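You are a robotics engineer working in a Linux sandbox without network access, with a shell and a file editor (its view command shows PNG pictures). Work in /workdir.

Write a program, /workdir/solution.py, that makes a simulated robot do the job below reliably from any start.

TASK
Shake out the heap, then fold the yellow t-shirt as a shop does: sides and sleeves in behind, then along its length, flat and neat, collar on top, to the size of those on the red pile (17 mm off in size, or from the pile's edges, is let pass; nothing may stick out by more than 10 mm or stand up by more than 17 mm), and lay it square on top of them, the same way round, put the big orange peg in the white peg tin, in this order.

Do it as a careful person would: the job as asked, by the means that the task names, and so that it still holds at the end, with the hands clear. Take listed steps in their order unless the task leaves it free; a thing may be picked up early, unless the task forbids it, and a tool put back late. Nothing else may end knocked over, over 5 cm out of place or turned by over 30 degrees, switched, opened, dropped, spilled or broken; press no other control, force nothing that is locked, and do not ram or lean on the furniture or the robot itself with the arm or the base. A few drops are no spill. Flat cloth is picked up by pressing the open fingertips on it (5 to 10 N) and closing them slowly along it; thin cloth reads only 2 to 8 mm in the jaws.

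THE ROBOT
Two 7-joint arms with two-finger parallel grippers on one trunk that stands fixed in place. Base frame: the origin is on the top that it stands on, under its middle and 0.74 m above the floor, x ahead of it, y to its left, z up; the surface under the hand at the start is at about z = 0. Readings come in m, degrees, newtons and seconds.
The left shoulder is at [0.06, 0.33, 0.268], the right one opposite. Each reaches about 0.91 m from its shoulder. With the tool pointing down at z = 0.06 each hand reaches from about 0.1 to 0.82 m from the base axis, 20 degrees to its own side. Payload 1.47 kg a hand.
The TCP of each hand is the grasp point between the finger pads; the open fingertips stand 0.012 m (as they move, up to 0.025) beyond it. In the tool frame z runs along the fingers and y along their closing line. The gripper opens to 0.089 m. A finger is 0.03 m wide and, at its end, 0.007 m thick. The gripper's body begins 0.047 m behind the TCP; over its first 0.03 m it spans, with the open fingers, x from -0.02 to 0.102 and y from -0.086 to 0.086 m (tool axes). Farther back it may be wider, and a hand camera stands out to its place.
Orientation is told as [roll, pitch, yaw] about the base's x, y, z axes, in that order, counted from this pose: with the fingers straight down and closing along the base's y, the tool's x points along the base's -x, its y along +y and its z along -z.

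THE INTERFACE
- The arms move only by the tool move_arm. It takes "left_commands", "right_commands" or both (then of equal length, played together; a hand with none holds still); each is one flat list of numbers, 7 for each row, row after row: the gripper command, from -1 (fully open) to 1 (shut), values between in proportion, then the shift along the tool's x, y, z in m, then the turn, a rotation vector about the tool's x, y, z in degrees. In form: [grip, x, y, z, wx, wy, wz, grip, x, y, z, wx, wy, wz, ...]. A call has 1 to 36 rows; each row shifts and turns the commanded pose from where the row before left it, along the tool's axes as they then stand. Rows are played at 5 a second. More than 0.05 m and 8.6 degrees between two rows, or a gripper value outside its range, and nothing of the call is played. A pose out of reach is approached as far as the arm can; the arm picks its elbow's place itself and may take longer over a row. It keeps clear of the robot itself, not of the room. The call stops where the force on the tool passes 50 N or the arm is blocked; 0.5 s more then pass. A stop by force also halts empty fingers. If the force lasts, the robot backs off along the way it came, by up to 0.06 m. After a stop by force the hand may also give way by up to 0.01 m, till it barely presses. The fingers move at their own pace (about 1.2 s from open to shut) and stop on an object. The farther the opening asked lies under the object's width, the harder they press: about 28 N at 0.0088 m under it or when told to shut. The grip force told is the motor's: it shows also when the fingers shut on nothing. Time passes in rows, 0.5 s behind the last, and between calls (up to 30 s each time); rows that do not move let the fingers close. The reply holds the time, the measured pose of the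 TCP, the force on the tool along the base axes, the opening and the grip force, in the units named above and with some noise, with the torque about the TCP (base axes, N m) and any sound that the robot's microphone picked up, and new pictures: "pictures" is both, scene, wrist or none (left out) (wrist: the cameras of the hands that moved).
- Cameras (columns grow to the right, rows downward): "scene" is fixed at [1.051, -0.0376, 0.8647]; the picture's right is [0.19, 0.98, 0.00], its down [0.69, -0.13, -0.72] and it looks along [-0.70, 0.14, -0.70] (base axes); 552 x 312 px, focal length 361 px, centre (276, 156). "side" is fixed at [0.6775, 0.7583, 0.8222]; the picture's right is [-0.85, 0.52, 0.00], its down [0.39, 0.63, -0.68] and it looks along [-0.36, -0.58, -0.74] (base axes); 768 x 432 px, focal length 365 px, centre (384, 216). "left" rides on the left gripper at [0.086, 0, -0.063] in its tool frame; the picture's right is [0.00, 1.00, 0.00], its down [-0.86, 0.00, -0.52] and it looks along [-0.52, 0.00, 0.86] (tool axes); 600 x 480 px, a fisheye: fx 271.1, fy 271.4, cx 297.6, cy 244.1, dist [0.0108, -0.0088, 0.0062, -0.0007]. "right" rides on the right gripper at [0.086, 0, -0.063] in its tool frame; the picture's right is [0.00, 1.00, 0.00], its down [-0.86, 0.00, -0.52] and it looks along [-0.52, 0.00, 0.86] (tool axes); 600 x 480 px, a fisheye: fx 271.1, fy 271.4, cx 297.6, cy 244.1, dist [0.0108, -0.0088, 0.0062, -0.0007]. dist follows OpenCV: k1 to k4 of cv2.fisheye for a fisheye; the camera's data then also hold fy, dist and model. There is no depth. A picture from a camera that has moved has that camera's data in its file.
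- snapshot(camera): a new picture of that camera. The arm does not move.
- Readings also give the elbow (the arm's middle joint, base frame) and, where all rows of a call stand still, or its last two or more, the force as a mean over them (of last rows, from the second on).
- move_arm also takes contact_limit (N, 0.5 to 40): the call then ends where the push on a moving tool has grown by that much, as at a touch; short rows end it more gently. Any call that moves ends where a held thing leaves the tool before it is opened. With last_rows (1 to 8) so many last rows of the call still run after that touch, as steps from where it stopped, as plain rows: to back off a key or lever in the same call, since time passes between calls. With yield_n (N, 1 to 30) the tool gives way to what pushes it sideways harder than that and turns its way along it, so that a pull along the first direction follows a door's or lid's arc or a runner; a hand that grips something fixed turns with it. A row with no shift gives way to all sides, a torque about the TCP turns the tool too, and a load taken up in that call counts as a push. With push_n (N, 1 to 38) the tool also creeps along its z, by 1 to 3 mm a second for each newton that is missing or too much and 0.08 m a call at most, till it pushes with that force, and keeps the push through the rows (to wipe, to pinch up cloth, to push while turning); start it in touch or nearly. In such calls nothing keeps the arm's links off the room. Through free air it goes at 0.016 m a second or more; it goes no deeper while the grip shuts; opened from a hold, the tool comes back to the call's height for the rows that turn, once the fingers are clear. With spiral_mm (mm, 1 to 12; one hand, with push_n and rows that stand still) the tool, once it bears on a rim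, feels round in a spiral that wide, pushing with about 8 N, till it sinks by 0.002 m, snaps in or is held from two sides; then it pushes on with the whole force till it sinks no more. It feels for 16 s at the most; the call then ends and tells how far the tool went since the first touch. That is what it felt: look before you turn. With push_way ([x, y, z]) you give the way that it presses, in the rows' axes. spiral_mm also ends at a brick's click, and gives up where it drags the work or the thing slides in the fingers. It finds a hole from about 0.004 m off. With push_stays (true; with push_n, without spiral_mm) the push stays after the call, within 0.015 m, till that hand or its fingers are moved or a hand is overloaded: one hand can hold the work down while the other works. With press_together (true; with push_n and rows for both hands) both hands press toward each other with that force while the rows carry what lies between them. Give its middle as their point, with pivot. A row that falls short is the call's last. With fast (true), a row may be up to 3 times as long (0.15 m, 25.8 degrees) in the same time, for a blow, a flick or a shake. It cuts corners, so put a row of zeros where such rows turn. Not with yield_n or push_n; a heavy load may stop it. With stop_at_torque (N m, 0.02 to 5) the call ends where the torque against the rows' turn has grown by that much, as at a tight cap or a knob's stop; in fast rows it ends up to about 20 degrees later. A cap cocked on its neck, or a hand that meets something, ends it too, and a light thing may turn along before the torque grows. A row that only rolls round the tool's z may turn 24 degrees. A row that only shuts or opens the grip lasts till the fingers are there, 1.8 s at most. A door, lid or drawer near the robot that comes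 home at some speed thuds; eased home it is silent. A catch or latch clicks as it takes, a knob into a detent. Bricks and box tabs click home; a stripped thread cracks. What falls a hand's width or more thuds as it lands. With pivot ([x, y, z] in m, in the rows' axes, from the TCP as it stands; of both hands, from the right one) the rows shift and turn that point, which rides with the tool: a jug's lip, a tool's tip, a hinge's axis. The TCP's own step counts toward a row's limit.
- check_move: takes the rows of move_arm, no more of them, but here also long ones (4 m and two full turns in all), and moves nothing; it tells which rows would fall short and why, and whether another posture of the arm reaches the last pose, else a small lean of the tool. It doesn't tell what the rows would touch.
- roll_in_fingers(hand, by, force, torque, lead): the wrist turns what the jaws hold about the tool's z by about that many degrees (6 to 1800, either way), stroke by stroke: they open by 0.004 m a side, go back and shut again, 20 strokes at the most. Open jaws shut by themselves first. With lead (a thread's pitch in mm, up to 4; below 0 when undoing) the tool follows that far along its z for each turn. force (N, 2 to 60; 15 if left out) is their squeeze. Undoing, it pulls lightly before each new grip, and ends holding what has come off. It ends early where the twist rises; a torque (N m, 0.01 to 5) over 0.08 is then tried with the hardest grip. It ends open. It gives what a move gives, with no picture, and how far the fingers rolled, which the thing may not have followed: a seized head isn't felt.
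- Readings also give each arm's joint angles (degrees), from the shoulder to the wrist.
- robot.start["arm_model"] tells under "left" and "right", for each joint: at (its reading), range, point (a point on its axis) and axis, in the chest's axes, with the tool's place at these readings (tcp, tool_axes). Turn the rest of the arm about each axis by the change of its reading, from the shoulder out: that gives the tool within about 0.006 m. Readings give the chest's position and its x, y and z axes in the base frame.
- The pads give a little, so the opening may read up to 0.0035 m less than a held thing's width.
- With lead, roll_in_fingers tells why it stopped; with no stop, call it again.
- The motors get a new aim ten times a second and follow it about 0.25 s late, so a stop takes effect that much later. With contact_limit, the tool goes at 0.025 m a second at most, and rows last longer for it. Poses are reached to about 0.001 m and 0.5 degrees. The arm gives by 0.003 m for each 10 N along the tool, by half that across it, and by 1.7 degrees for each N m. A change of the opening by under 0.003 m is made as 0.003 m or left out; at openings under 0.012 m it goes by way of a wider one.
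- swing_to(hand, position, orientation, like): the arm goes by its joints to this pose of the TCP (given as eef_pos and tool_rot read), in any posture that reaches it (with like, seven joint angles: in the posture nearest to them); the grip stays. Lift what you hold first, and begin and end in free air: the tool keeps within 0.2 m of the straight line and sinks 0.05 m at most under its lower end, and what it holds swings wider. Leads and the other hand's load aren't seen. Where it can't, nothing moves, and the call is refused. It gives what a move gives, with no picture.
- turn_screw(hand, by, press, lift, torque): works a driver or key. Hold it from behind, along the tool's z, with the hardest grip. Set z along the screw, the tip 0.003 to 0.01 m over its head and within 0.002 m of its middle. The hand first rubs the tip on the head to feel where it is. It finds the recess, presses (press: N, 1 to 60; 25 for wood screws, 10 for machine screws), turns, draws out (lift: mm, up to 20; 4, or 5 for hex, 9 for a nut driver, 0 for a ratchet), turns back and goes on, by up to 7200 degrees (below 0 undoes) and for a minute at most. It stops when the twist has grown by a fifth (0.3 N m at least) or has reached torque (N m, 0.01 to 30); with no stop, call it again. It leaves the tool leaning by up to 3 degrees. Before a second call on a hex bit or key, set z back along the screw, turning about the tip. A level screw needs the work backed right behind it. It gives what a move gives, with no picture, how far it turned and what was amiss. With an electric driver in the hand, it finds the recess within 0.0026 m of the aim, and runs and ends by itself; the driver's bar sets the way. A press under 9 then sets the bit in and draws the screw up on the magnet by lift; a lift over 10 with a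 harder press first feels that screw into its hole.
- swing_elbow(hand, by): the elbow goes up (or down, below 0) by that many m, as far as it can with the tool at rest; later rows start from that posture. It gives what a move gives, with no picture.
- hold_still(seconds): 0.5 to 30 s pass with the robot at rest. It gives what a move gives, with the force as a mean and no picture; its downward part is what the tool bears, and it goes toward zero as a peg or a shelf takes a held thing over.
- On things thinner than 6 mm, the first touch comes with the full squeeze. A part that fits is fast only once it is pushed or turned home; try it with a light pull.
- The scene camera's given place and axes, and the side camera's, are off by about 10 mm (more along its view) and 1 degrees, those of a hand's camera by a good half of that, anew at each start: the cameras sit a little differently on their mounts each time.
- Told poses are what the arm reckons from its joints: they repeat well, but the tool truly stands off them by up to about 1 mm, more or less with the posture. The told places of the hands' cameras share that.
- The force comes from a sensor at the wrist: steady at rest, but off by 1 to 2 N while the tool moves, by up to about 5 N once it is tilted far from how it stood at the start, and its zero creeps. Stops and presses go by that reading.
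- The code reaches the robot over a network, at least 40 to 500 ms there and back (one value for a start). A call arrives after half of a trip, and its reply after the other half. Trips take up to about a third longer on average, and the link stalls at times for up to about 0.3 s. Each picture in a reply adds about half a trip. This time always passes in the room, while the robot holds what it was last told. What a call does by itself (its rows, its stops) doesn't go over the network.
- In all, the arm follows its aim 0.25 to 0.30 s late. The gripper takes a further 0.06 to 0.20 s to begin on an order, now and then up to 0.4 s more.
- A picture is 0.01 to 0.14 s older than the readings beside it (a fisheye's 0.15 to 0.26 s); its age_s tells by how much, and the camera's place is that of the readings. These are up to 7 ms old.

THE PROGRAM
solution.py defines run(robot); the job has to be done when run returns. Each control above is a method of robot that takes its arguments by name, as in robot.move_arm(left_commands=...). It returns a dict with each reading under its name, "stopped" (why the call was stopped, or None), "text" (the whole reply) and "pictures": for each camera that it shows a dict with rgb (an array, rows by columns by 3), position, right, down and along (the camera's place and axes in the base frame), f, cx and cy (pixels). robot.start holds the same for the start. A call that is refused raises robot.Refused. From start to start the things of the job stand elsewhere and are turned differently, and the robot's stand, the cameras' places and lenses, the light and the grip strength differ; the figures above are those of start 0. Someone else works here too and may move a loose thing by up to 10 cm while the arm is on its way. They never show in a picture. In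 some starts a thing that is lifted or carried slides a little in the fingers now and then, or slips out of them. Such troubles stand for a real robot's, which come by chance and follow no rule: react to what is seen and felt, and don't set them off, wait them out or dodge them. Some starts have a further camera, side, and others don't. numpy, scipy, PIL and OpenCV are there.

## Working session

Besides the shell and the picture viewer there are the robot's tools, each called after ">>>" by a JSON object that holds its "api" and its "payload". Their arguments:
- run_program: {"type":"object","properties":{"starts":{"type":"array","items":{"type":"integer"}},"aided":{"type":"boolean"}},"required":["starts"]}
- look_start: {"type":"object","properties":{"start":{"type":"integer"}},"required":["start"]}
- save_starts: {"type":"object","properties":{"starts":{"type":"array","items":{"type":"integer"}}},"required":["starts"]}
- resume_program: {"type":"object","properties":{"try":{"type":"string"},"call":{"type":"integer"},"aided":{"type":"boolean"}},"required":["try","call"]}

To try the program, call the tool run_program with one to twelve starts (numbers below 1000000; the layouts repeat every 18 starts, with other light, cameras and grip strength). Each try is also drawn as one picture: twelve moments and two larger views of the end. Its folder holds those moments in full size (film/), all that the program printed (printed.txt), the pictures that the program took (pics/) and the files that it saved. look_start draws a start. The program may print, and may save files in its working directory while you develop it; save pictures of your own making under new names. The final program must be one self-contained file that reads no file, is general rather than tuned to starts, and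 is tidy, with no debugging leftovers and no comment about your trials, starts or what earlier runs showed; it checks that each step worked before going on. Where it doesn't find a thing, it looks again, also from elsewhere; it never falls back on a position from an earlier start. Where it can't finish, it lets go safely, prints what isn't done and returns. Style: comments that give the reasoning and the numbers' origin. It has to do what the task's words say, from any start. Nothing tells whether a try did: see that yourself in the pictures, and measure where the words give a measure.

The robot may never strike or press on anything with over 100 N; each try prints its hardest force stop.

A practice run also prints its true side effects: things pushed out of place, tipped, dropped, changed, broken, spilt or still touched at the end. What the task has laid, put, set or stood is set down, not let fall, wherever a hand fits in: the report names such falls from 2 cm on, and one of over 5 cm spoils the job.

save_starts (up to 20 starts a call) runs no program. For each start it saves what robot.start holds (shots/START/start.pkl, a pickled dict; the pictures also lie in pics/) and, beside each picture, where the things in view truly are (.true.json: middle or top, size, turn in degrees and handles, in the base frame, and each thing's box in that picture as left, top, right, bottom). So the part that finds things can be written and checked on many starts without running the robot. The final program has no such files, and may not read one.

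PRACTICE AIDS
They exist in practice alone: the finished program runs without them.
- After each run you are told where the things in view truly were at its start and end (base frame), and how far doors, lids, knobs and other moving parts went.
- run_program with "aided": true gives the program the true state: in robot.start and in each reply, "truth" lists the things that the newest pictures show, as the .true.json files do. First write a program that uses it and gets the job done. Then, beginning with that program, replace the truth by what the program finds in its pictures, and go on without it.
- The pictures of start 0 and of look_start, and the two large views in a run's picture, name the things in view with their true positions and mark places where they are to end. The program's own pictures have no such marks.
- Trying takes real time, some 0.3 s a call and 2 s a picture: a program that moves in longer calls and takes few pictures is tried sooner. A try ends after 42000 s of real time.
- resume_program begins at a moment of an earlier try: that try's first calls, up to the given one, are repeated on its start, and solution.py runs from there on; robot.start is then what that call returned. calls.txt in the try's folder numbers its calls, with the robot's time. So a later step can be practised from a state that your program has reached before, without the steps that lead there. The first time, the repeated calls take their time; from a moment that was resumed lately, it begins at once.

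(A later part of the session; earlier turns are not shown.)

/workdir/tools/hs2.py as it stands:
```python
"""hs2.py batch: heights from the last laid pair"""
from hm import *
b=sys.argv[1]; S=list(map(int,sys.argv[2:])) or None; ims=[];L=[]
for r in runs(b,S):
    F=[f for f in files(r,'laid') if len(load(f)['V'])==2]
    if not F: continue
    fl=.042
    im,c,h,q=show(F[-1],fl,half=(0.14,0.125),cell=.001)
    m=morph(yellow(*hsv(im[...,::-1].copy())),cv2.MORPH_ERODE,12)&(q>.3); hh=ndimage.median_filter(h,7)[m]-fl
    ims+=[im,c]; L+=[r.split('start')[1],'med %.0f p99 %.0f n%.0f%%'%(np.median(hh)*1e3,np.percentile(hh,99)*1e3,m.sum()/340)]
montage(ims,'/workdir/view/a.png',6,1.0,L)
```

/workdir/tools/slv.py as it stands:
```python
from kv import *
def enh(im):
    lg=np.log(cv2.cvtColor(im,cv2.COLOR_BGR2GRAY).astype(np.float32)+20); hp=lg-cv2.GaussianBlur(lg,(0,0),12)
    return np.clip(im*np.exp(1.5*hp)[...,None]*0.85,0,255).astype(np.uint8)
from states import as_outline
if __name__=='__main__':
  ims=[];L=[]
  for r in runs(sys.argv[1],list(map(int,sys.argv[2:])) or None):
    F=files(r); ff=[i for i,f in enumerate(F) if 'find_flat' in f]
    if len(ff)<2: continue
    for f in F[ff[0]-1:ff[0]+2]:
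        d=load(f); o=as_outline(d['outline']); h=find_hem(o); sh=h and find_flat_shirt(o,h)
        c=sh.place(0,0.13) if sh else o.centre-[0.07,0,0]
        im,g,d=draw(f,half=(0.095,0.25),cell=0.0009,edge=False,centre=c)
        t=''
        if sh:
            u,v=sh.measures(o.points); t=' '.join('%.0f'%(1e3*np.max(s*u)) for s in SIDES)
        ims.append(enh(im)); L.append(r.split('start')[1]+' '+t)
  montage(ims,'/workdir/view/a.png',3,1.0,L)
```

View /workdir/view/hs035.png

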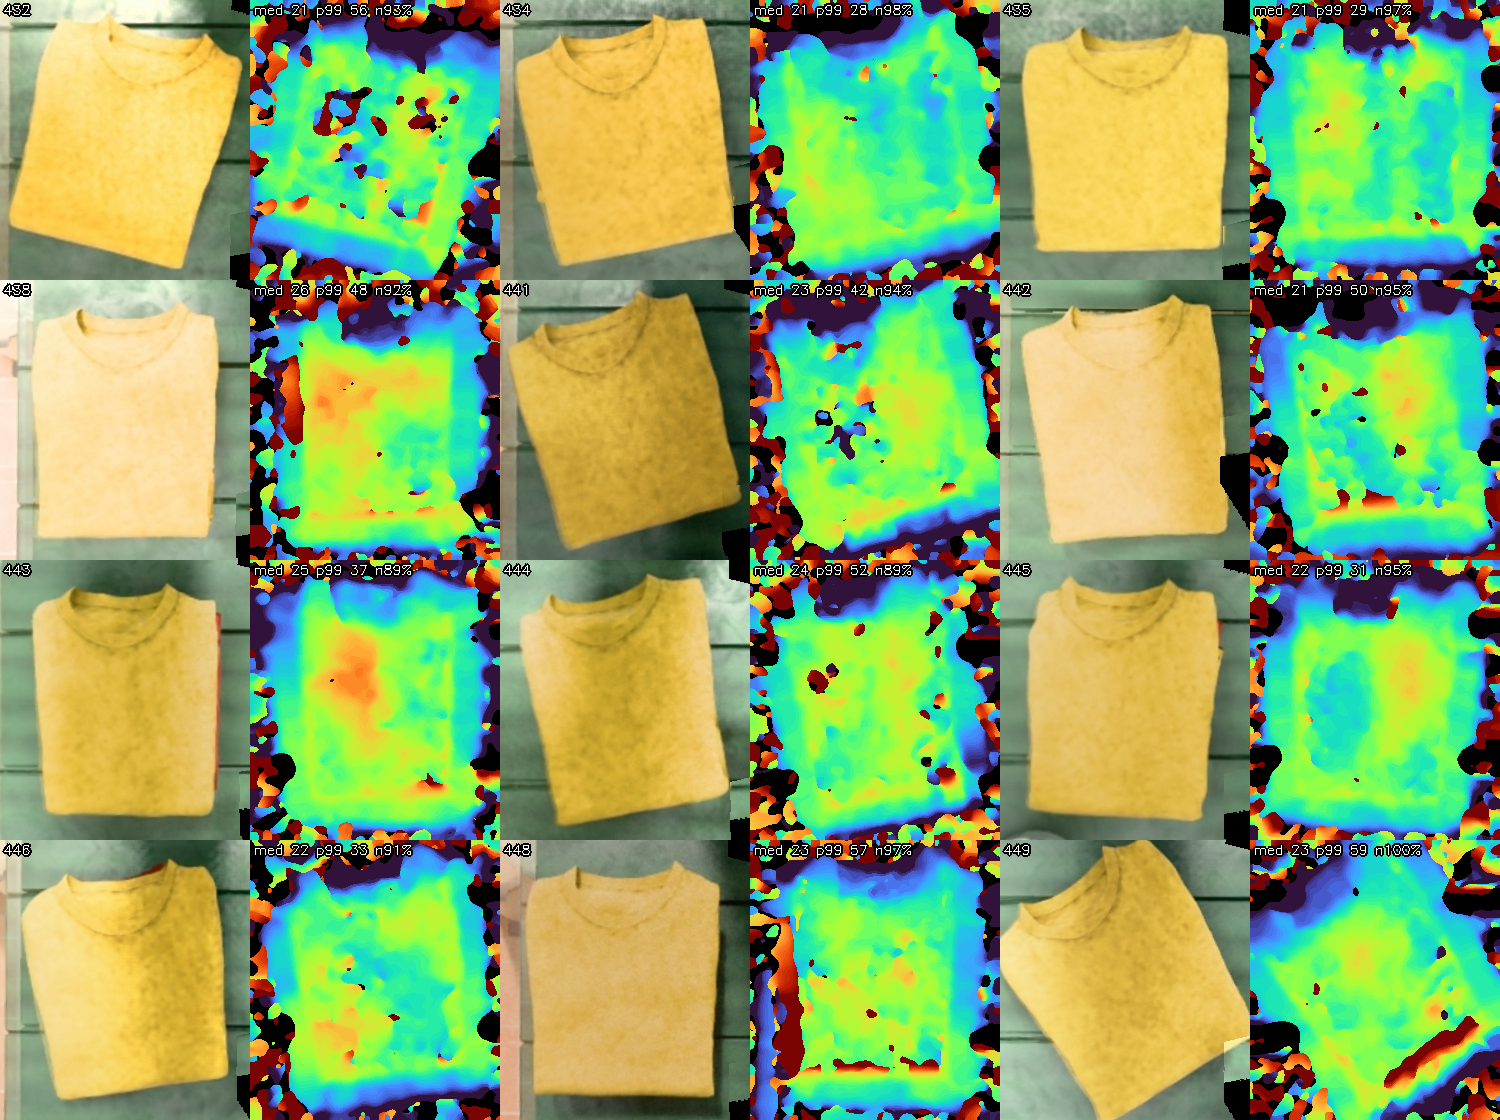

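View /workdir/runs/035_start445/film.png

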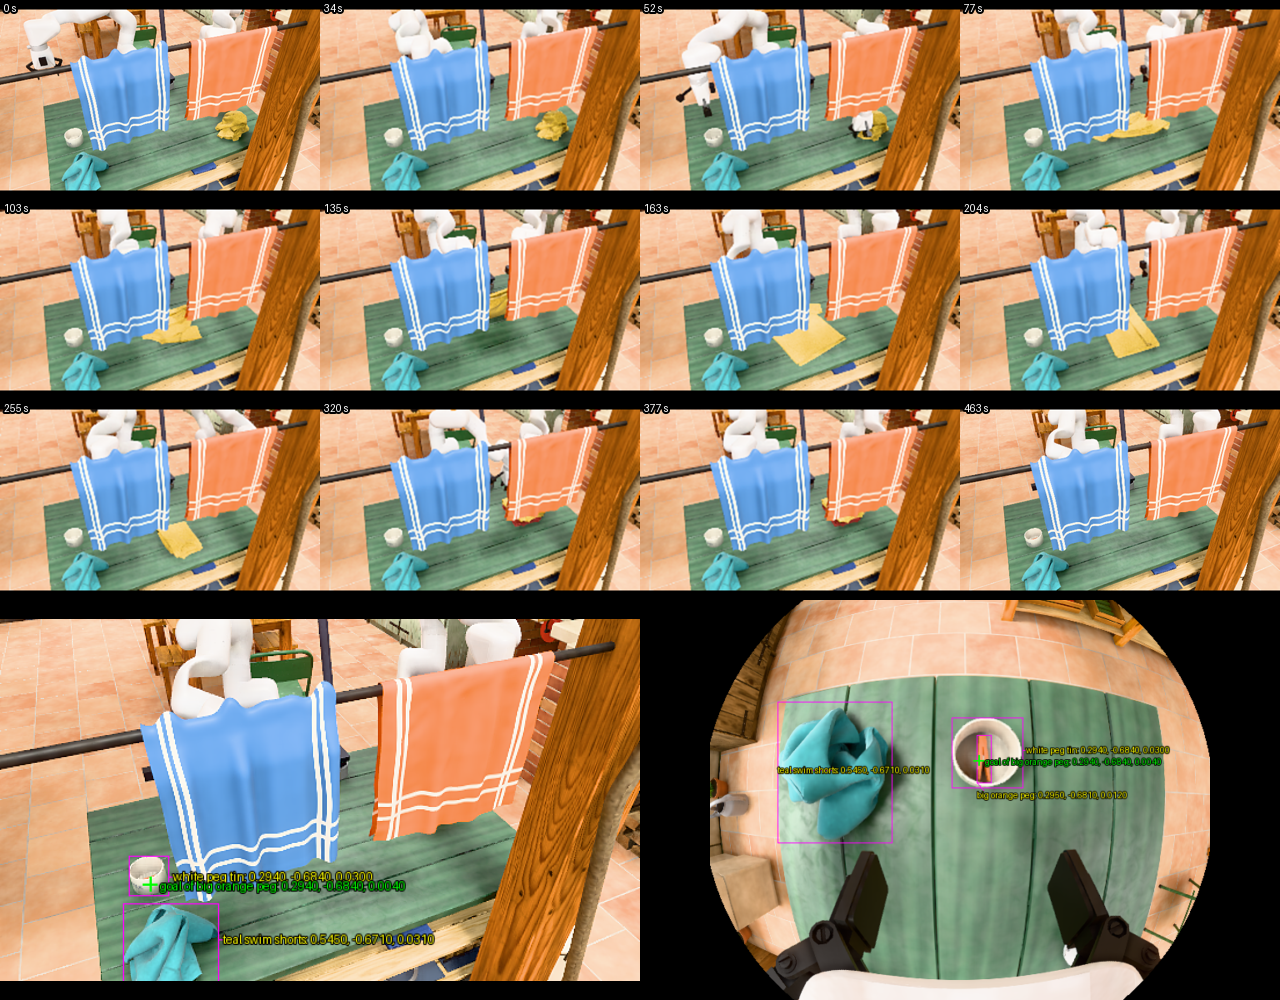

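```bash
cd /workdir
cmp solution.py old/job_035.py && echo same
```

```text
same
```

>>> {"api": "run_program", "payload": {"starts": [433,436,437,439,440,447,1450,2734,5012,7777,20260,90431]}}

```text
start 433: the program ran to its end; ended at 435 s after 155 calls; force stops 0; side effects: none; picture: runs/036_start433/film.png
truly, at the start (base frame, m): yellow t-shirt middle [0.58, 0.581, 0.032], its own corners (two of the hem, then the upper outer ends) [[0.502, 0.573, 0.001], [0.574, 0.585, 0.001], [0.635, 0.486, 0.001], [0.521, 0.655, 0.001]], the middle of its top edge [0.665, 0.563, 0.005], 20% lying open; big orange peg middle [0.297, -0.254, 0.008], turned -26.0 degrees; white peg tin top [0.372, -0.382, 0.004], turned -163.0 degrees; folded red t-shirt middle [0.329, 0.521, 0.031], turned -66.0 degrees; folded red t-shirt middle [0.321, 0.523, 0.01], turned -68.0 degrees; white peg tin middle [0.372, -0.382, 0.03], turned -73.0 degrees
truly, at the end (base frame, m): yellow t-shirt middle [0.306, 0.515, 0.053], its own corners (two of the hem, then the upper outer ends) [[0.359, 0.574, 0.055], [0.393, 0.536, 0.049], [0.307, 0.555, 0.062], [0.305, 0.546, 0.05]], the middle of its top edge [0.406, 0.569, 0.043], 28% lying open; big orange peg middle [0.374, -0.381, 0.012], turned -92.0 degrees; white peg tin top [0.373, -0.382, 0.004], turned -163.0 degrees; white peg tin middle [0.373, -0.382, 0.03], turned -73.0 degrees; teal swim shorts middle [0.595, -0.37, 0.031], its own corners (two of the hem, then the upper outer ends) [[0.552, -0.339, 0.001], [0.582, -0.451, 0.001], [0.628, -0.412, 0.004], [0.649, -0.378, 0.001]], the middle of its top edge [0.705, -0.394, 0.02], 24% lying open; folded red t-shirt middle [0.316, 0.518, 0.031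], turned -61.0 degrees; folded red t-shirt middle [0.307, 0.515, 0.01], turned -64.0 degrees

start 436: the program ran to its end; ended at 541 s after 191 calls; force stops 0; side effects: none; picture: runs/036_start436/film.png
truly, at the start (base frame, m): yellow t-shirt middle [0.595, 0.464, 0.032], its own corners (two of the hem, then the upper outer ends) [[0.517, 0.479, 0.001], [0.59, 0.469, 0.001], [0.619, 0.356, 0.001], [0.561, 0.552, 0.001]], the middle of its top edge [0.671, 0.422, 0.005], 20% lying open; big orange peg middle [0.309, -0.285, 0.008], turned -2.0 degrees; white peg tin top [0.42, -0.354, 0.004], turned -151.0 degrees; white peg tin middle [0.42, -0.354, 0.03], turned -61.0 degrees; folded red t-shirt middle [0.304, 0.53, 0.031], turned -102.0 degrees; folded red t-shirt middle [0.299, 0.537, 0.01], turned -105.0 degrees; teal swim shorts middle [0.595, -0.371, 0.031], its own corners (two of the hem, then the upper outer ends) [[0.552, -0.339, 0.001], [0.581, -0.451, 0.001], [0.628, -0.413, 0.004], [0.649, -0.379, 0.001]], the middle of its top edge [0.705, -0.394, 0.02], 24% lying open
truly, at the end (base frame, m): yellow t-shirt middle [0.294, 0.534, 0.053], its own corners (two of the hem, then the upper outer ends) [[0.383, 0.544, 0.053], [0.371, 0.499, 0.05], [0.361, 0.547, 0.053], [0.305, 0.587, 0.055]], the middle of its top edge [0.407, 0.52, 0.043], 28% lying open; big orange peg middle [0.419, -0.355, 0.012], turned -92.0 degrees; white peg tin top [0.42, -0.355, 0.004], turned -151.0 degrees; white peg tin middle [0.42, -0.355, 0.03], turned -61.0 degrees; teal swim shorts middle [0.595, -0.371, 0.031], its own corners (two of the hem, then the upper outer ends) [[0.552, -0.339, 0.001], [0.581, -0.451, 0.001], [0.628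, -0.413, 0.004], [0.649, -0.379, 0.001]], the middle of its top edge [0.705, -0.394, 0.02], 24% lying open; folded red t-shirt middle [0.302, 0.534, 0.031], turned -97.0 degrees; folded red t-shirt middle [0.301, 0.538, 0.01], turned -98.0 degrees

start 437: the program ran to its end; ended at 427 s after 178 calls; force stops 0; side effects: none; picture: runs/036_start437/film.png
truly, at the start (base frame, m): yellow t-shirt middle [0.596, 0.315, 0.032], its own corners (two of the hem, then the upper outer ends) [[0.518, 0.305, 0.001], [0.589, 0.318, 0.001], [0.653, 0.221, 0.001], [0.536, 0.388, 0.001]], the middle of its top edge [0.682, 0.299, 0.005], 21% lying open; big orange peg middle [0.311, -0.439, 0.008], turned 1.0 degrees; white peg tin top [0.341, -0.543, 0.004], turned 21.0 degrees; white peg tin middle [0.341, -0.543, 0.03], turned 111.0 degrees; folded red t-shirt middle [0.32, 0.402, 0.031], turned -95.0 degrees
truly, at the end (base frame, m): yellow t-shirt middle [0.319, 0.407, 0.054], its own corners (two of the hem, then the upper outer ends) [[0.402, 0.43, 0.056], [0.4, 0.388, 0.053], [0.355, 0.364, 0.052], [0.367, 0.363, 0.067]], the middle of its top edge [0.435, 0.409, 0.043], 28% lying open; big orange peg middle [0.339, -0.54, 0.012], turned -90.0 degrees; white peg tin top [0.34, -0.543, 0.004], turned 21.0 degrees; white peg tin middle [0.34, -0.543, 0.03], turned 111.0 degrees; folded red t-shirt middle [0.332, 0.406, 0.031], turned -93.0 degrees; folded red t-shirt middle [0.327, 0.409, 0.01], turned -94.0 degrees; teal swim shorts middle [0.595, -0.521, 0.031], its own corners (two of the hem, then the upper outer ends) [[0.552, -0.489, 0.001], [0.581, -0.601, 0.001], [0.628, -0.563, 0.004], [0.648, -0.529, 0.001]], the middle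 of its top edge [0.705, -0.544, 0.02], 24% lying open
Trying again, since the peg is not in the hand.

start 439: the program ran to its end; ended at 435 s after 183 calls; force stops 0; side effects: none; picture: runs/036_start439/film.png
truly, at the start (base frame, m): yellow t-shirt middle [0.564, 0.561, 0.032], its own corners (two of the hem, then the upper outer ends) [[0.485, 0.558, 0.001], [0.558, 0.565, 0.001], [0.612, 0.461, 0.001], [0.511, 0.639, 0.001]], the middle of its top edge [0.648, 0.537, 0.005], 21% lying open; big orange peg middle [0.259, -0.231, 0.008], turned 14.0 degrees; white peg tin top [0.331, -0.358, 0.004], turned -178.0 degrees; folded red t-shirt middle [0.291, 0.521, 0.031], turned -82.0 degrees; orange hand towel middle [0.79, 0.152, 0.573], its own corners [[0.786, 0.301, 0.428], [0.772, 0.008, 0.423], [0.793, 0.004, 0.432], [0.798, 0.301, 0.427]], 5% lying open; folded red t-shirt middle [0.285, 0.526, 0.01], turned -85.0 degrees; teal swim shorts middle [0.545, -0.371, 0.031], its own corners (two of the hem, then the upper outer ends) [[0.502, -0.339, 0.001], [0.531, -0.451, 0.001], [0.578, -0.413, 0.004], [0.599, -0.378, 0.001]], the middle of its top edge [0.655, -0.394, 0.02], 24% lying open
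truly, at the end (base frame, m): yellow t-shirt middle [0.296, 0.533, 0.053], its own corners (two of the hem, then the upper outer ends) [[0.387, 0.572, 0.051], [0.39, 0.526, 0.053], [0.307, 0.548, 0.063], [0.283, 0.597, 0.05]], the middle of its top edge [0.403, 0.558, 0.043], 27% lying open; big orange peg middle [0.331, -0.358, 0.012], turned -88.0 degrees; white peg tin top [0.33, -0.358, 0.004], turned -178.0 degrees; white peg tin middle [0.33, -0.358, 0.03], turned -88.0 degrees; folded red t-shirt middle [0.304, 0.529, 0.031], turned -80.0 degrees; teal swim shorts middle [0.545, -0.371, 0.031], its own corners (two of the hem, then the upper outer ends) [[0.502, -0.339, 0.001], [0.531, -0.451, 0.001], [0.578, -0.413, 0.004], [0.599, -0.378, 0.001]], the middle of its top edge [0.655, -0.394, 0.02], 24% lying open; folded red t-shirt middle [0.298, 0.532, 0.01], turned -80.0 degrees

start 440: the program ran to its end; ended at 366 s after 148 calls; force stops 0; side effects: none; picture: runs/036_start440/film.png
truly, at the start (base frame, m): yellow t-shirt middle [0.582, 0.424, 0.032], its own corners (two of the hem, then the upper outer ends) [[0.502, 0.422, 0.001], [0.575, 0.428, 0.001], [0.627, 0.324, 0.001], [0.529, 0.503, 0.001]], the middle of its top edge [0.664, 0.398, 0.005], 21% lying open; big orange peg middle [0.311, -0.376, 0.008], turned 3.0 degrees; white peg tin top [0.398, -0.558, 0.004], turned -179.0 degrees; folded red t-shirt middle [0.35, 0.328, 0.031], turned -106.0 degrees; folded red t-shirt middle [0.346, 0.335, 0.01], turned -108.0 degrees
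truly, at the end (base frame, m): yellow t-shirt middle [0.347, 0.327, 0.053], its own corners (two of the hem, then the upper outer ends) [[0.432, 0.339, 0.055], [0.421, 0.287, 0.054], [0.35, 0.259, 0.055], [0.384, 0.284, 0.063]], the middle of its top edge [0.461, 0.311, 0.044], 28% lying open; big orange peg middle [0.403, -0.556, 0.012], turned -88.0 degrees; white peg tin top [0.4, -0.558, 0.004], turned -179.0 degrees; white peg tin middle [0.4, -0.558, 0.03], turned -89.0 degrees; folded red t-shirt middle [0.358, 0.328, 0.031], turned -102.0 degrees; teal swim shorts middle [0.595, -0.521, 0.031], its own corners (two of the hem, then the upper outer ends) [[0.552, -0.489, 0.001], [0.581, -0.601, 0.001], [0.628, -0.563, 0.004], [0.648, -0.529, 0.001]], the middle of its top edge [0.705, -0.544, 0.02], 24% lying open; folded red t-shirt middle [0.354, 0.332, 0.01], turned -103.0 degrees

start 447: the program ran to its end; ended at 375 s after 160 calls; force stops 0; side effects: none; picture: runs/036_start447/film.png
truly, at the start (base frame, m): yellow t-shirt middle [0.616, 0.438, 0.032], its own corners (two of the hem, then the upper outer ends) [[0.537, 0.434, 0.001], [0.609, 0.442, 0.001], [0.665, 0.339, 0.001], [0.561, 0.515, 0.001]], the middle of its top edge [0.7, 0.415, 0.005], 21% lying open; big orange peg middle [0.292, -0.411, 0.008], turned -15.0 degrees; white peg tin top [0.344, -0.507, 0.004], turned -157.0 degrees; folded red t-shirt middle [0.294, 0.375, 0.031], turned -84.0 degrees; folded red t-shirt middle [0.287, 0.38, 0.01], turned -86.0 degrees
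truly, at the end (base frame, m): yellow t-shirt middle [0.291, 0.373, 0.053], its own corners (two of the hem, then the upper outer ends) [[0.365, 0.409, 0.06], [0.372, 0.346, 0.05], [0.312, 0.326, 0.054], [0.344, 0.36, 0.057]], the middle of its top edge [0.402, 0.391, 0.043], 29% lying open; big orange peg middle [0.346, -0.507, 0.012], turned -88.0 degrees; white peg tin top [0.345, -0.508, 0.004], turned -157.0 degrees; white peg tin middle [0.345, -0.508, 0.03], turned -67.0 degrees; folded red t-shirt middle [0.302, 0.376, 0.031], turned -82.0 degrees; folded red t-shirt middle [0.295, 0.379, 0.01], turned -81.0 degrees; teal swim shorts middle [0.595, -0.521, 0.031], its own corners (two of the hem, then the upper outer ends) [[0.552, -0.489, 0.001], [0.581, -0.601, 0.001], [0.628, -0.563, 0.004], [0.648, -0.529, 0.001]], the middle of its top edge [0.705, -0.544, 0.02], 24% lying open

start 1450: the program ran to its end; ended at 458 s after 176 calls; force stops 0; side effects: none; picture: runs/036_start1450/film.png
truly, at the start (base frame, m): yellow t-shirt middle [0.442, 0.66, 0.032], its own corners (two of the hem, then the upper outer ends) [[0.364, 0.646, 0.001], [0.435, 0.663, 0.001], [0.503, 0.569, 0.001], [0.378, 0.73, 0.001]], the middle of its top edge [0.528, 0.648, 0.005], 20% lying open; big orange peg middle [0.155, -0.18, 0.008], turned -3.0 degrees; white peg tin top [0.266, -0.276, 0.004], turned 161.0 degrees; folded red t-shirt middle [0.168, 0.646, 0.031], turned -90.0 degrees; teal swim shorts middle [0.445, -0.27, 0.031], its own corners (two of the hem, then the upper outer ends) [[0.402, -0.239, 0.001], [0.431, -0.351, 0.001], [0.478, -0.313, 0.004], [0.499, -0.278, 0.001]], the middle of its top edge [0.555, -0.294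, 0.02], 24% lying open; folded red t-shirt middle [0.162, 0.651, 0.01], turned -93.0 degrees; white peg tin middle [0.266, -0.276, 0.03], turned -109.0 degrees
truly, at the end (base frame, m): yellow t-shirt middle [0.156, 0.631, 0.054], its own corners (two of the hem, then the upper outer ends) [[0.238, 0.678, 0.051], [0.219, 0.636, 0.054], [0.164, 0.665, 0.051], [0.211, 0.595, 0.061]], the middle of its top edge [0.27, 0.64, 0.043], 27% lying open; big orange peg middle [0.265, -0.276, 0.012], turned -91.0 degrees; white peg tin top [0.266, -0.276, 0.004], turned 161.0 degrees; white peg tin middle [0.266, -0.276, 0.03], turned -109.0 degrees; teal swim shorts middle [0.445, -0.27, 0.031], its own corners (two of the hem, then the upper outer ends) [[0.402, -0.239, 0.001], [0.431, -0.351, 0.001], [0.478, -0.313, 0.004], [0.499, -0.278, 0.001]], the middle of its top edge [0.555, -0.294, 0.02], 24% lying open; folded red t-shirt middle [0.166, 0.632, 0.031], turned -84.0 degrees; folded red t-shirt middle [0.163, 0.635, 0.01], turned -84.0 degrees

start 2734: the program ran to its end; ended at 438 s after 153 calls; force stops 0; side effects: none; picture: runs/036_start2734/film.png
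truly, at the start (base frame, m): yellow t-shirt middle [0.605, 0.315, 0.032], its own corners (two of the hem, then the upper outer ends) [[0.527, 0.329, 0.001], [0.599, 0.32, 0.001], [0.631, 0.208, 0.001], [0.569, 0.402, 0.001]], the middle of its top edge [0.682, 0.274, 0.005], 21% lying open; big orange peg middle [0.296, -0.533, 0.008], turned -4.0 degrees; white peg tin top [0.433, -0.628, 0.004], turned -176.0 degrees; folded red t-shirt middle [0.318, 0.299, 0.031], turned -89.0 degrees
truly, at the end (base frame, m): yellow t-shirt middle [0.318, 0.306, 0.053], its own corners (two of the hem, then the upper outer ends) [[0.412, 0.337, 0.05], [0.39, 0.278, 0.053], [0.318, 0.239, 0.05], [0.365, 0.301, 0.047]], the middle of its top edge [0.434, 0.315, 0.044], 29% lying open; big orange peg middle [0.432, -0.628, 0.012], turned -89.0 degrees; white peg tin top [0.432, -0.628, 0.004], turned -176.0 degrees; white peg tin middle [0.432, -0.628, 0.03], turned -86.0 degrees; folded red t-shirt middle [0.326, 0.305, 0.031], turned -89.0 degrees; teal swim shorts middle [0.595, -0.621, 0.031], its own corners (two of the hem, then the upper outer ends) [[0.552, -0.589, 0.001], [0.581, -0.701, 0.001], [0.628, -0.663, 0.004], [0.648, -0.629, 0.001]], the middle of its top edge [0.705, -0.644, 0.02], 24% lying open; folded red t-shirt middle [0.319, 0.308, 0.01], turned -89.0 degrees

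start 5012: the program ran to its end; ended at 385 s after 149 calls; force stops 0; side effects: none; picture: runs/036_start5012/film.png
truly, at the start (base frame, m): yellow t-shirt middle [0.582, 0.424, 0.032], its own corners (two of the hem, then the upper outer ends) [[0.502, 0.422, 0.001], [0.575, 0.428, 0.001], [0.627, 0.324, 0.001], [0.529, 0.503, 0.001]], the middle of its top edge [0.664, 0.398, 0.005], 21% lying open; big orange peg middle [0.311, -0.376, 0.008], turned 3.0 degrees; white peg tin top [0.398, -0.558, 0.004], turned -179.0 degrees; folded red t-shirt middle [0.35, 0.328, 0.031], turned -106.0 degrees; folded red t-shirt middle [0.346, 0.335, 0.01], turned -108.0 degrees
truly, at the end (base frame, m): yellow t-shirt middle [0.345, 0.331, 0.053], its own corners (two of the hem, then the upper outer ends) [[0.434, 0.346, 0.053], [0.42, 0.276, 0.051], [0.342, 0.277, 0.05], [0.372, 0.317, 0.06]], the middle of its top edge [0.46, 0.309, 0.043], 28% lying open; big orange peg middle [0.399, -0.556, 0.012], turned -92.0 degrees; white peg tin top [0.399, -0.558, 0.004], turned -179.0 degrees; white peg tin middle [0.399, -0.558, 0.03], turned -89.0 degrees; folded red t-shirt middle [0.357, 0.329, 0.031], turned -103.0 degrees; teal swim shorts middle [0.595, -0.521, 0.031], its own corners (two of the hem, then the upper outer ends) [[0.552, -0.489, 0.001], [0.581, -0.601, 0.001], [0.628, -0.563, 0.004], [0.648, -0.529, 0.001]], the middle of its top edge [0.705, -0.544, 0.02], 24% lying open; folded red t-shirt middle [0.355, 0.332, 0.01], turned -104.0 degrees

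start 7777: the program ran to its end; ended at 388 s after 163 calls; force stops 0; side effects: none; picture: runs/036_start7777/film.png
truly, at the start (base frame, m): yellow t-shirt middle [0.581, 0.581, 0.032], its own corners (two of the hem, then the upper outer ends) [[0.502, 0.572, 0.001], [0.574, 0.585, 0.001], [0.635, 0.485, 0.001], [0.522, 0.655, 0.001]], the middle of its top edge [0.666, 0.563, 0.005], 20% lying open; big orange peg middle [0.297, -0.254, 0.008], turned -26.0 degrees; white peg tin top [0.372, -0.382, 0.004], turned -163.0 degrees; folded red t-shirt middle [0.329, 0.52, 0.031], turned -66.0 degrees; folded red t-shirt middle [0.321, 0.523, 0.01], turned -68.0 degrees
truly, at the end (base frame, m): yellow t-shirt middle [0.31, 0.511, 0.053], its own corners (two of the hem, then the upper outer ends) [[0.363, 0.585, 0.052], [0.414, 0.522, 0.046], [0.331, 0.55, 0.05], [0.286, 0.57, 0.054]], the middle of its top edge [0.416, 0.557, 0.044], 29% lying open; big orange peg middle [0.372, -0.381, 0.012], turned -88.0 degrees; white peg tin top [0.372, -0.382, 0.004], turned -163.0 degrees; white peg tin middle [0.372, -0.382, 0.03], turned -73.0 degrees; folded red t-shirt middle [0.318, 0.512, 0.031], turned -61.0 degrees; teal swim shorts middle [0.595, -0.371, 0.031], its own corners (two of the hem, then the upper outer ends) [[0.552, -0.339, 0.001], [0.581, -0.451, 0.001], [0.628, -0.413, 0.004], [0.649, -0.379, 0.001]], the middle of its top edge [0.705, -0.394, 0.02], 24% lying open; folded red t-shirt middle [0.308, 0.51, 0.01], turned -63.0 degrees

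start 20260: the program ran to its end; ended at 410 s after 177 calls; force stops 0; side effects: none; picture: runs/036_start20260/film.png
truly, at the start (base frame, m): yellow t-shirt middle [0.442, 0.66, 0.032], its own corners (two of the hem, then the upper outer ends) [[0.364, 0.646, 0.001], [0.435, 0.663, 0.001], [0.503, 0.569, 0.001], [0.378, 0.73, 0.001]], the middle of its top edge [0.528, 0.648, 0.005], 20% lying open; big orange peg middle [0.155, -0.18, 0.008], turned -3.0 degrees; white peg tin top [0.266, -0.276, 0.004], turned 161.0 degrees; folded red t-shirt middle [0.168, 0.646, 0.031], turned -90.0 degrees; folded red t-shirt middle [0.162, 0.651, 0.01], turned -93.0 degrees; orange hand towel middle [0.69, 0.252, 0.573], its own corners [[0.686, 0.401, 0.428], [0.672, 0.108, 0.423], [0.693, 0.104, 0.432], [0.698, 0.401, 0.427]], 5% lying open
truly, at the end (base frame, m): yellow t-shirt middle [0.157, 0.631, 0.054], its own corners (two of the hem, then the upper outer ends) [[0.236, 0.68, 0.052], [0.226, 0.635, 0.059], [0.182, 0.573, 0.055], [0.21, 0.607, 0.069]], the middle of its top edge [0.269, 0.652, 0.043], 27% lying open; big orange peg middle [0.265, -0.275, 0.012], turned -88.0 degrees; white peg tin top [0.266, -0.276, 0.004], turned 161.0 degrees; white peg tin middle [0.266, -0.276, 0.03], turned -109.0 degrees; teal swim shorts middle [0.445, -0.27, 0.031], its own corners (two of the hem, then the upper outer ends) [[0.402, -0.239, 0.001], [0.431, -0.351, 0.001], [0.478, -0.313, 0.004], [0.499, -0.278, 0.001]], the middle of its top edge [0.555, -0.294, 0.02], 24% lying open; folded red t-shirt middle [0.168, 0.636, 0.031], turned -82.0 degrees

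start 90431: the program ran to its end; ended at 391 s after 165 calls; force stops 0; side effects: none; picture: runs/036_start90431/film.png
truly, at the start (base frame, m): yellow t-shirt middle [0.557, 0.663, 0.032], its own corners (two of the hem, then the upper outer ends) [[0.479, 0.651, 0.001], [0.55, 0.666, 0.001], [0.616, 0.57, 0.001], [0.495, 0.734, 0.001]], the middle of its top edge [0.643, 0.649, 0.005], 20% lying open; big orange peg middle [0.257, -0.135, 0.008], turned -9.0 degrees; white peg tin top [0.315, -0.302, 0.004], turned -172.0 degrees; folded red t-shirt middle [0.289, 0.621, 0.031], turned -61.0 degrees; folded red t-shirt middle [0.281, 0.623, 0.01], turned -64.0 degrees
truly, at the end (base frame, m): yellow t-shirt middle [0.271, 0.61, 0.054], its own corners (two of the hem, then the upper outer ends) [[0.308, 0.672, 0.055], [0.326, 0.639, 0.057], [0.277, 0.638, 0.049], [0.342, 0.615, 0.061]], the middle of its top edge [0.366, 0.67, 0.045], 28% lying open; big orange peg middle [0.314, -0.3, 0.012], turned -92.0 degrees; white peg tin top [0.315, -0.302, 0.004], turned -172.0 degrees; white peg tin middle [0.315, -0.302, 0.03], turned -82.0 degrees; teal swim shorts middle [0.545, -0.271, 0.031], its own corners (two of the hem, then the upper outer ends) [[0.502, -0.239, 0.001], [0.531, -0.351, 0.001], [0.578, -0.313, 0.004], [0.599, -0.278, 0.001]], the middle of its top edge [0.655, -0.294, 0.02], 24% lying open; folded red t-shirt middle [0.277, 0.613, 0.031], turned -58.0 degrees; folded red t-shirt middle [0.267, 0.611, 0.01], turned -59.0 degrees
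```

```bash
cd /workdir/tools; cmp ../solution.py ../old/job_035.py && echo same; for s in 433 436 437 439 440 447 1450 2734 5012 7777 20260 90431; do echo "== $s: $(cat ../runs/036_start$s/printed.txt | tr '\n' '|') pics $(ls ../runs/036_start$s/pics | wc -l)"; done; (timeout 560 python3 pure.py 036 433 436 437 439 440 447 > /tmp/p1.txt 2>&1 &  timeout 560 python3 pure.py 036 1450 2734 5012 7777 20260 90431 > /tmp/p2.txt 2>&1; wait); cat /tmp/p1.txt /tmp/p2.txt
```

```text
same
== 433:  pics 112
== 436:  pics 128
== 437: Trying again, since the peg is not in the hand.| pics 130
== 439:  pics 124
== 440:  pics 112
== 447:  pics 116
== 1450:  pics 120
== 2734:  pics 116
== 5012:  pics 112
== 7777:  pics 116
== 20260:  pics 120
== 90431:  pics 116
433 lane 0.030 red shi shi shi shi shi shi shi shi pac red red pac lai lai lai lai v v v v v
436 lane 0.000 red shi shi shi shi shi shi shi shi pac red red red pac lai lai lai lai lai lai lai v v v v v
437 lane 0.000 red shi shi shi shi shi shi shi shi shi pac red red pac lai lai lai lai lai v v v v v v v v
439 lane 0.050 red shi shi shi shi shi shi shi shi pac red red red red red pac lai lai lai lai v v v v v v
440 lane -0.045 red shi shi shi shi shi shi shi shi pac red red pac lai lai lai lai v v v v v
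447 lane 0.000 red shi shi shi shi shi shi shi shi pac red red pac lai lai lai lai lai v v v v v v
1450 lane 0.105 red shi shi shi shi shi shi shi shi pac red red red pac lai lai lai lai lai v v v v v v
2734 lane -0.055 red shi shi shi shi shi shi shi shi pac red red pac lai lai lai lai lai v v v v v v
5012 lane -0.045 red shi shi shi shi shi shi shi shi pac red red pac lai lai lai lai v v v v v
7777 lane 0.030 red shi shi shi shi shi shi shi shi pac red red pac lai lai lai lai lai v v v v v
20260 lane 0.100 red shi shi shi shi shi shi shi shi pac red red red pac lai lai lai lai lai v v v v v
90431 lane 0.145 red shi shi shi shi shi shi shi shi pac red red pac lai lai lai lai lai v v v v v
```

```bash
cd /workdir/tools; python3 fin.py 036; cp ../view/a.png ../view/fin036.png; timeout 500 python3 hs2.py 036; cp ../view/a.png ../view/hs036.png; tail -45 ../runs/036_start437/calls.txt | cut -c1-170
```

```text
433 14 size 181 x 228 ext 184 x 228 out 2.8 edge 7.0 (pile 189 x 228)
433 15 size 182 x 228 ext 185 x 229 out 2.4 edge 5.4 (pile 189 x 228)
433 16 size 182 x 228 ext 186 x 228 out 2.7 edge 5.8 (pile 189 x 228)
433 17 size 183 x 229 ext 185 x 229 out 2.7 
436 15 size 184 x 231 ext 203 x 234 out 10.4 edge 13.8 (pile 188 x 228)
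436 16 size 185 x 232 ext 193 x 233 out 5.5 edge 6.7 (pile 188 x 228)
436 17 size 188 x 232 ext 198 x 235 out 6.3 edge 9.8 (pile 188 x 228)
436 18 size 187 x 232 ext 194 x 233 out 4.8 edge 6.1 (pile 188 x 228)
436 19 size 189 x 232 ext 194 x 233 out 3.7 edge 6.2 (pile 188 x 228)
436 20 size 189 x 232 ext 197 x 232 out 5.8 
436 21 size 189 x 233 ext 197 x 233 out 5.6 
437 15 size 179 x 229 ext 190 x 228 out 7.1 edge 8.6 (pile 188 x 228)
437 16 size 179 x 229 ext 188 x 228 out 5.8 edge 7.8 (pile 188 x 228)
437 17 size 181 x 229 ext 189 x 228 out 5.6 edge 8.2 (pile 188 x 228)
437 18 size 181 x 228 ext 190 x 227 out 5.9 edge 8.0 (pile 188 x 228)
437 19 size 181 x 230 ext 190 x 229 out 6.2 
439 17 size 176 x 223 ext 184 x 223 out 5.5 edge 11.8 (pile 189 x 228)
439 18 size 178 x 226 ext 182 x 225 out 3.5 edge 10.4 (pile 189 x 228)
439 19 size 177 x 225 ext 182 x 224 out 4.4 edge 11.5 (pile 189 x 228)
439 20 size 178 x 226 ext 183 x 225 out 4.0 
440 14 size 183 x 226 ext 188 x 227 out 4.9 edge 5.0 (pile 187 x 228)
440 15 size 184 x 227 ext 189 x 226 out 4.8 edge 4.3 (pile 187 x 228)
440 16 size 182 x 226 ext 189 x 225 out 5.7 edge 5.6 (pile 187 x 228)
440 17 size 182 x 229 ext 188 x 227 out 5.3 
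447 14 size 191 x 232 ext 203 x 233 out 7.2 edge 7.9 (pile 190 x 229)
447 15 size 192 x 233 ext 197 x 232 out 4.1 edge 5.3 (pile 190 x 229)
447 16 size 193 x 231 ext 200 x 230 out 4.9 edge 7.5 (pile 190 x 229)
447 17 size 194 x 230 ext 200 x 229 out 4.7 edge 7.6 (pile 190 x 229)
447 18 size 195 x 232 ext 201 x 232 out 4.4 
1450 15 size 185 x 227 ext 191 x 227 out 5.5 edge 5.5 (pile 188 x 228)
1450 16 size 186 x 228 ext 191 x 229 out 4.4 edge 6.1 (pile 188 x 228)
1450 17 size 186 x 227 ext 191 x 229 out 4.5 edge 6.8 (pile 188 x 228)
1450 18 size 188 x 230 ext 191 x 229 out 3.0 
1450 19 size 191 x 235 ext 200 x 236 out 6.1 
2734 14 size 192 x 229 ext 197 x 231 out 4.2 edge 9.4 (pile 189 x 227)
2734 15 size 189 x 230 ext 192 x 231 out 2.4 edge 4.8 (pile 189 x 227)
2734 16 size 192 x 229 ext 195 x 230 out 3.1 edge 6.0 (pile 189 x 227)
2734 17 size 192 x 230 ext 195 x 231 out 3.1 edge 5.9 (pile 189 x 227)
2734 18 size 192 x 230 ext 197 x 232 out 4.3 
5012 14 size 183 x 226 ext 190 x 225 out 6.1 edge 5.8 (pile 189 x 227)
5012 15 size 184 x 226 ext 192 x 225 out 5.4 edge 5.4 (pile 189 x 227)
5012 16 size 183 x 227 ext 190 x 226 out 5.4 edge 5.6 (pile 189 x 227)
5012 17 size 184 x 228 ext 190 x 227 out 4.3 
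7777 14 size 196 x 222 ext 199 x 225 out 4.9 edge 8.1 (pile 188 x 227)
7777 15 size 192 x 224 ext 195 x 225 out 3.4 edge 5.7 (pile 188 x 227)
7777 16 size 195 x 224 ext 198 x 226 out 3.5 edge 7.5 (pile 188 x 227)
7777 17 size 195 x 225 ext 196 x 225 out 2.3 edge 7.5 (pile 188 x 227)
7777 18 size 194 x 224 ext 198 x 227 out 5.4 
20260 15 size 178 x 225 ext 183 x 224 out 4.8 edge 9.8 (pile 186 x 225)
20260 16 size 178 x 227 ext 184 x 227 out 5.0 edge 9.4 (pile 186 x 225)
20260 17 size 178 x 226 ext 184 x 226 out 4.6 edge 9.3 (pile 186 x 225)
20260 18 size 181 x 230 ext 186 x 230 out 5.2 
20260 19 size 181 x 233 ext 185 x 233 out 3.9 
90431 14 size 186 x 227 ext 195 x 228 out 6.3 edge 9.5 (pile 189 x 228)
90431 15 size 186 x 228 ext 189 x 229 out 3.3 edge 6.7 (pile 189 x 228)
90431 16 size 186 x 227 ext 192 x 227 out 4.1 edge 5.8 (pile 189 x 228)
90431 17 size 187 x 226 ext 192 x 227 out 3.9 edge 6.8 (pile 189 x 228)
90431 18 size 186 x 227 ext 190 x 228 out 3.3 
134 332.9 s move_arm
135 333.9 s move_arm
136 337.3 s move_arm
137 339.1 s move_arm
138 340.7 s move_arm
139 341.5 s swing_to
140 343.2 s move_arm
141 344.6 s move_arm
142 345.7 s swing_to
143 348.1 s move_arm
144 350.2 s move_arm
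145 352.4 s move_arm
146 353.4 s move_arm
147 357.6 s move_arm
148 360.7 s move_arm
149 363.1 s move_arm
150 368.5 s move_arm
151 370.8 s move_arm
152 372.2 s swing_to
153 374.4 s move_arm
154 377.2 s move_arm
155 378.6 s move_arm
156 380.4 s move_arm
157 381.8 s move_arm
158 385.4 s move_arm
159 386.4 s move_arm
160 389.7 s move_arm
161 391.7 s move_arm
162 392.9 s move_arm
163 393.9 s move_arm
164 397.1 s move_arm
165 398.5 s move_arm
166 400.2 s move_arm
167 401.6 s move_arm
168 405.0 s move_arm
169 406.2 s move_arm
170 409.5 s move_arm
171 411.5 s move_arm
172 414.7 s move_arm
173 416.2 s move_arm
174 419.8 s move_arm
175 422.0 s move_arm
176 423.6 s move_arm
177 425.1 s move_arm
178 426.6 s move_arm
```

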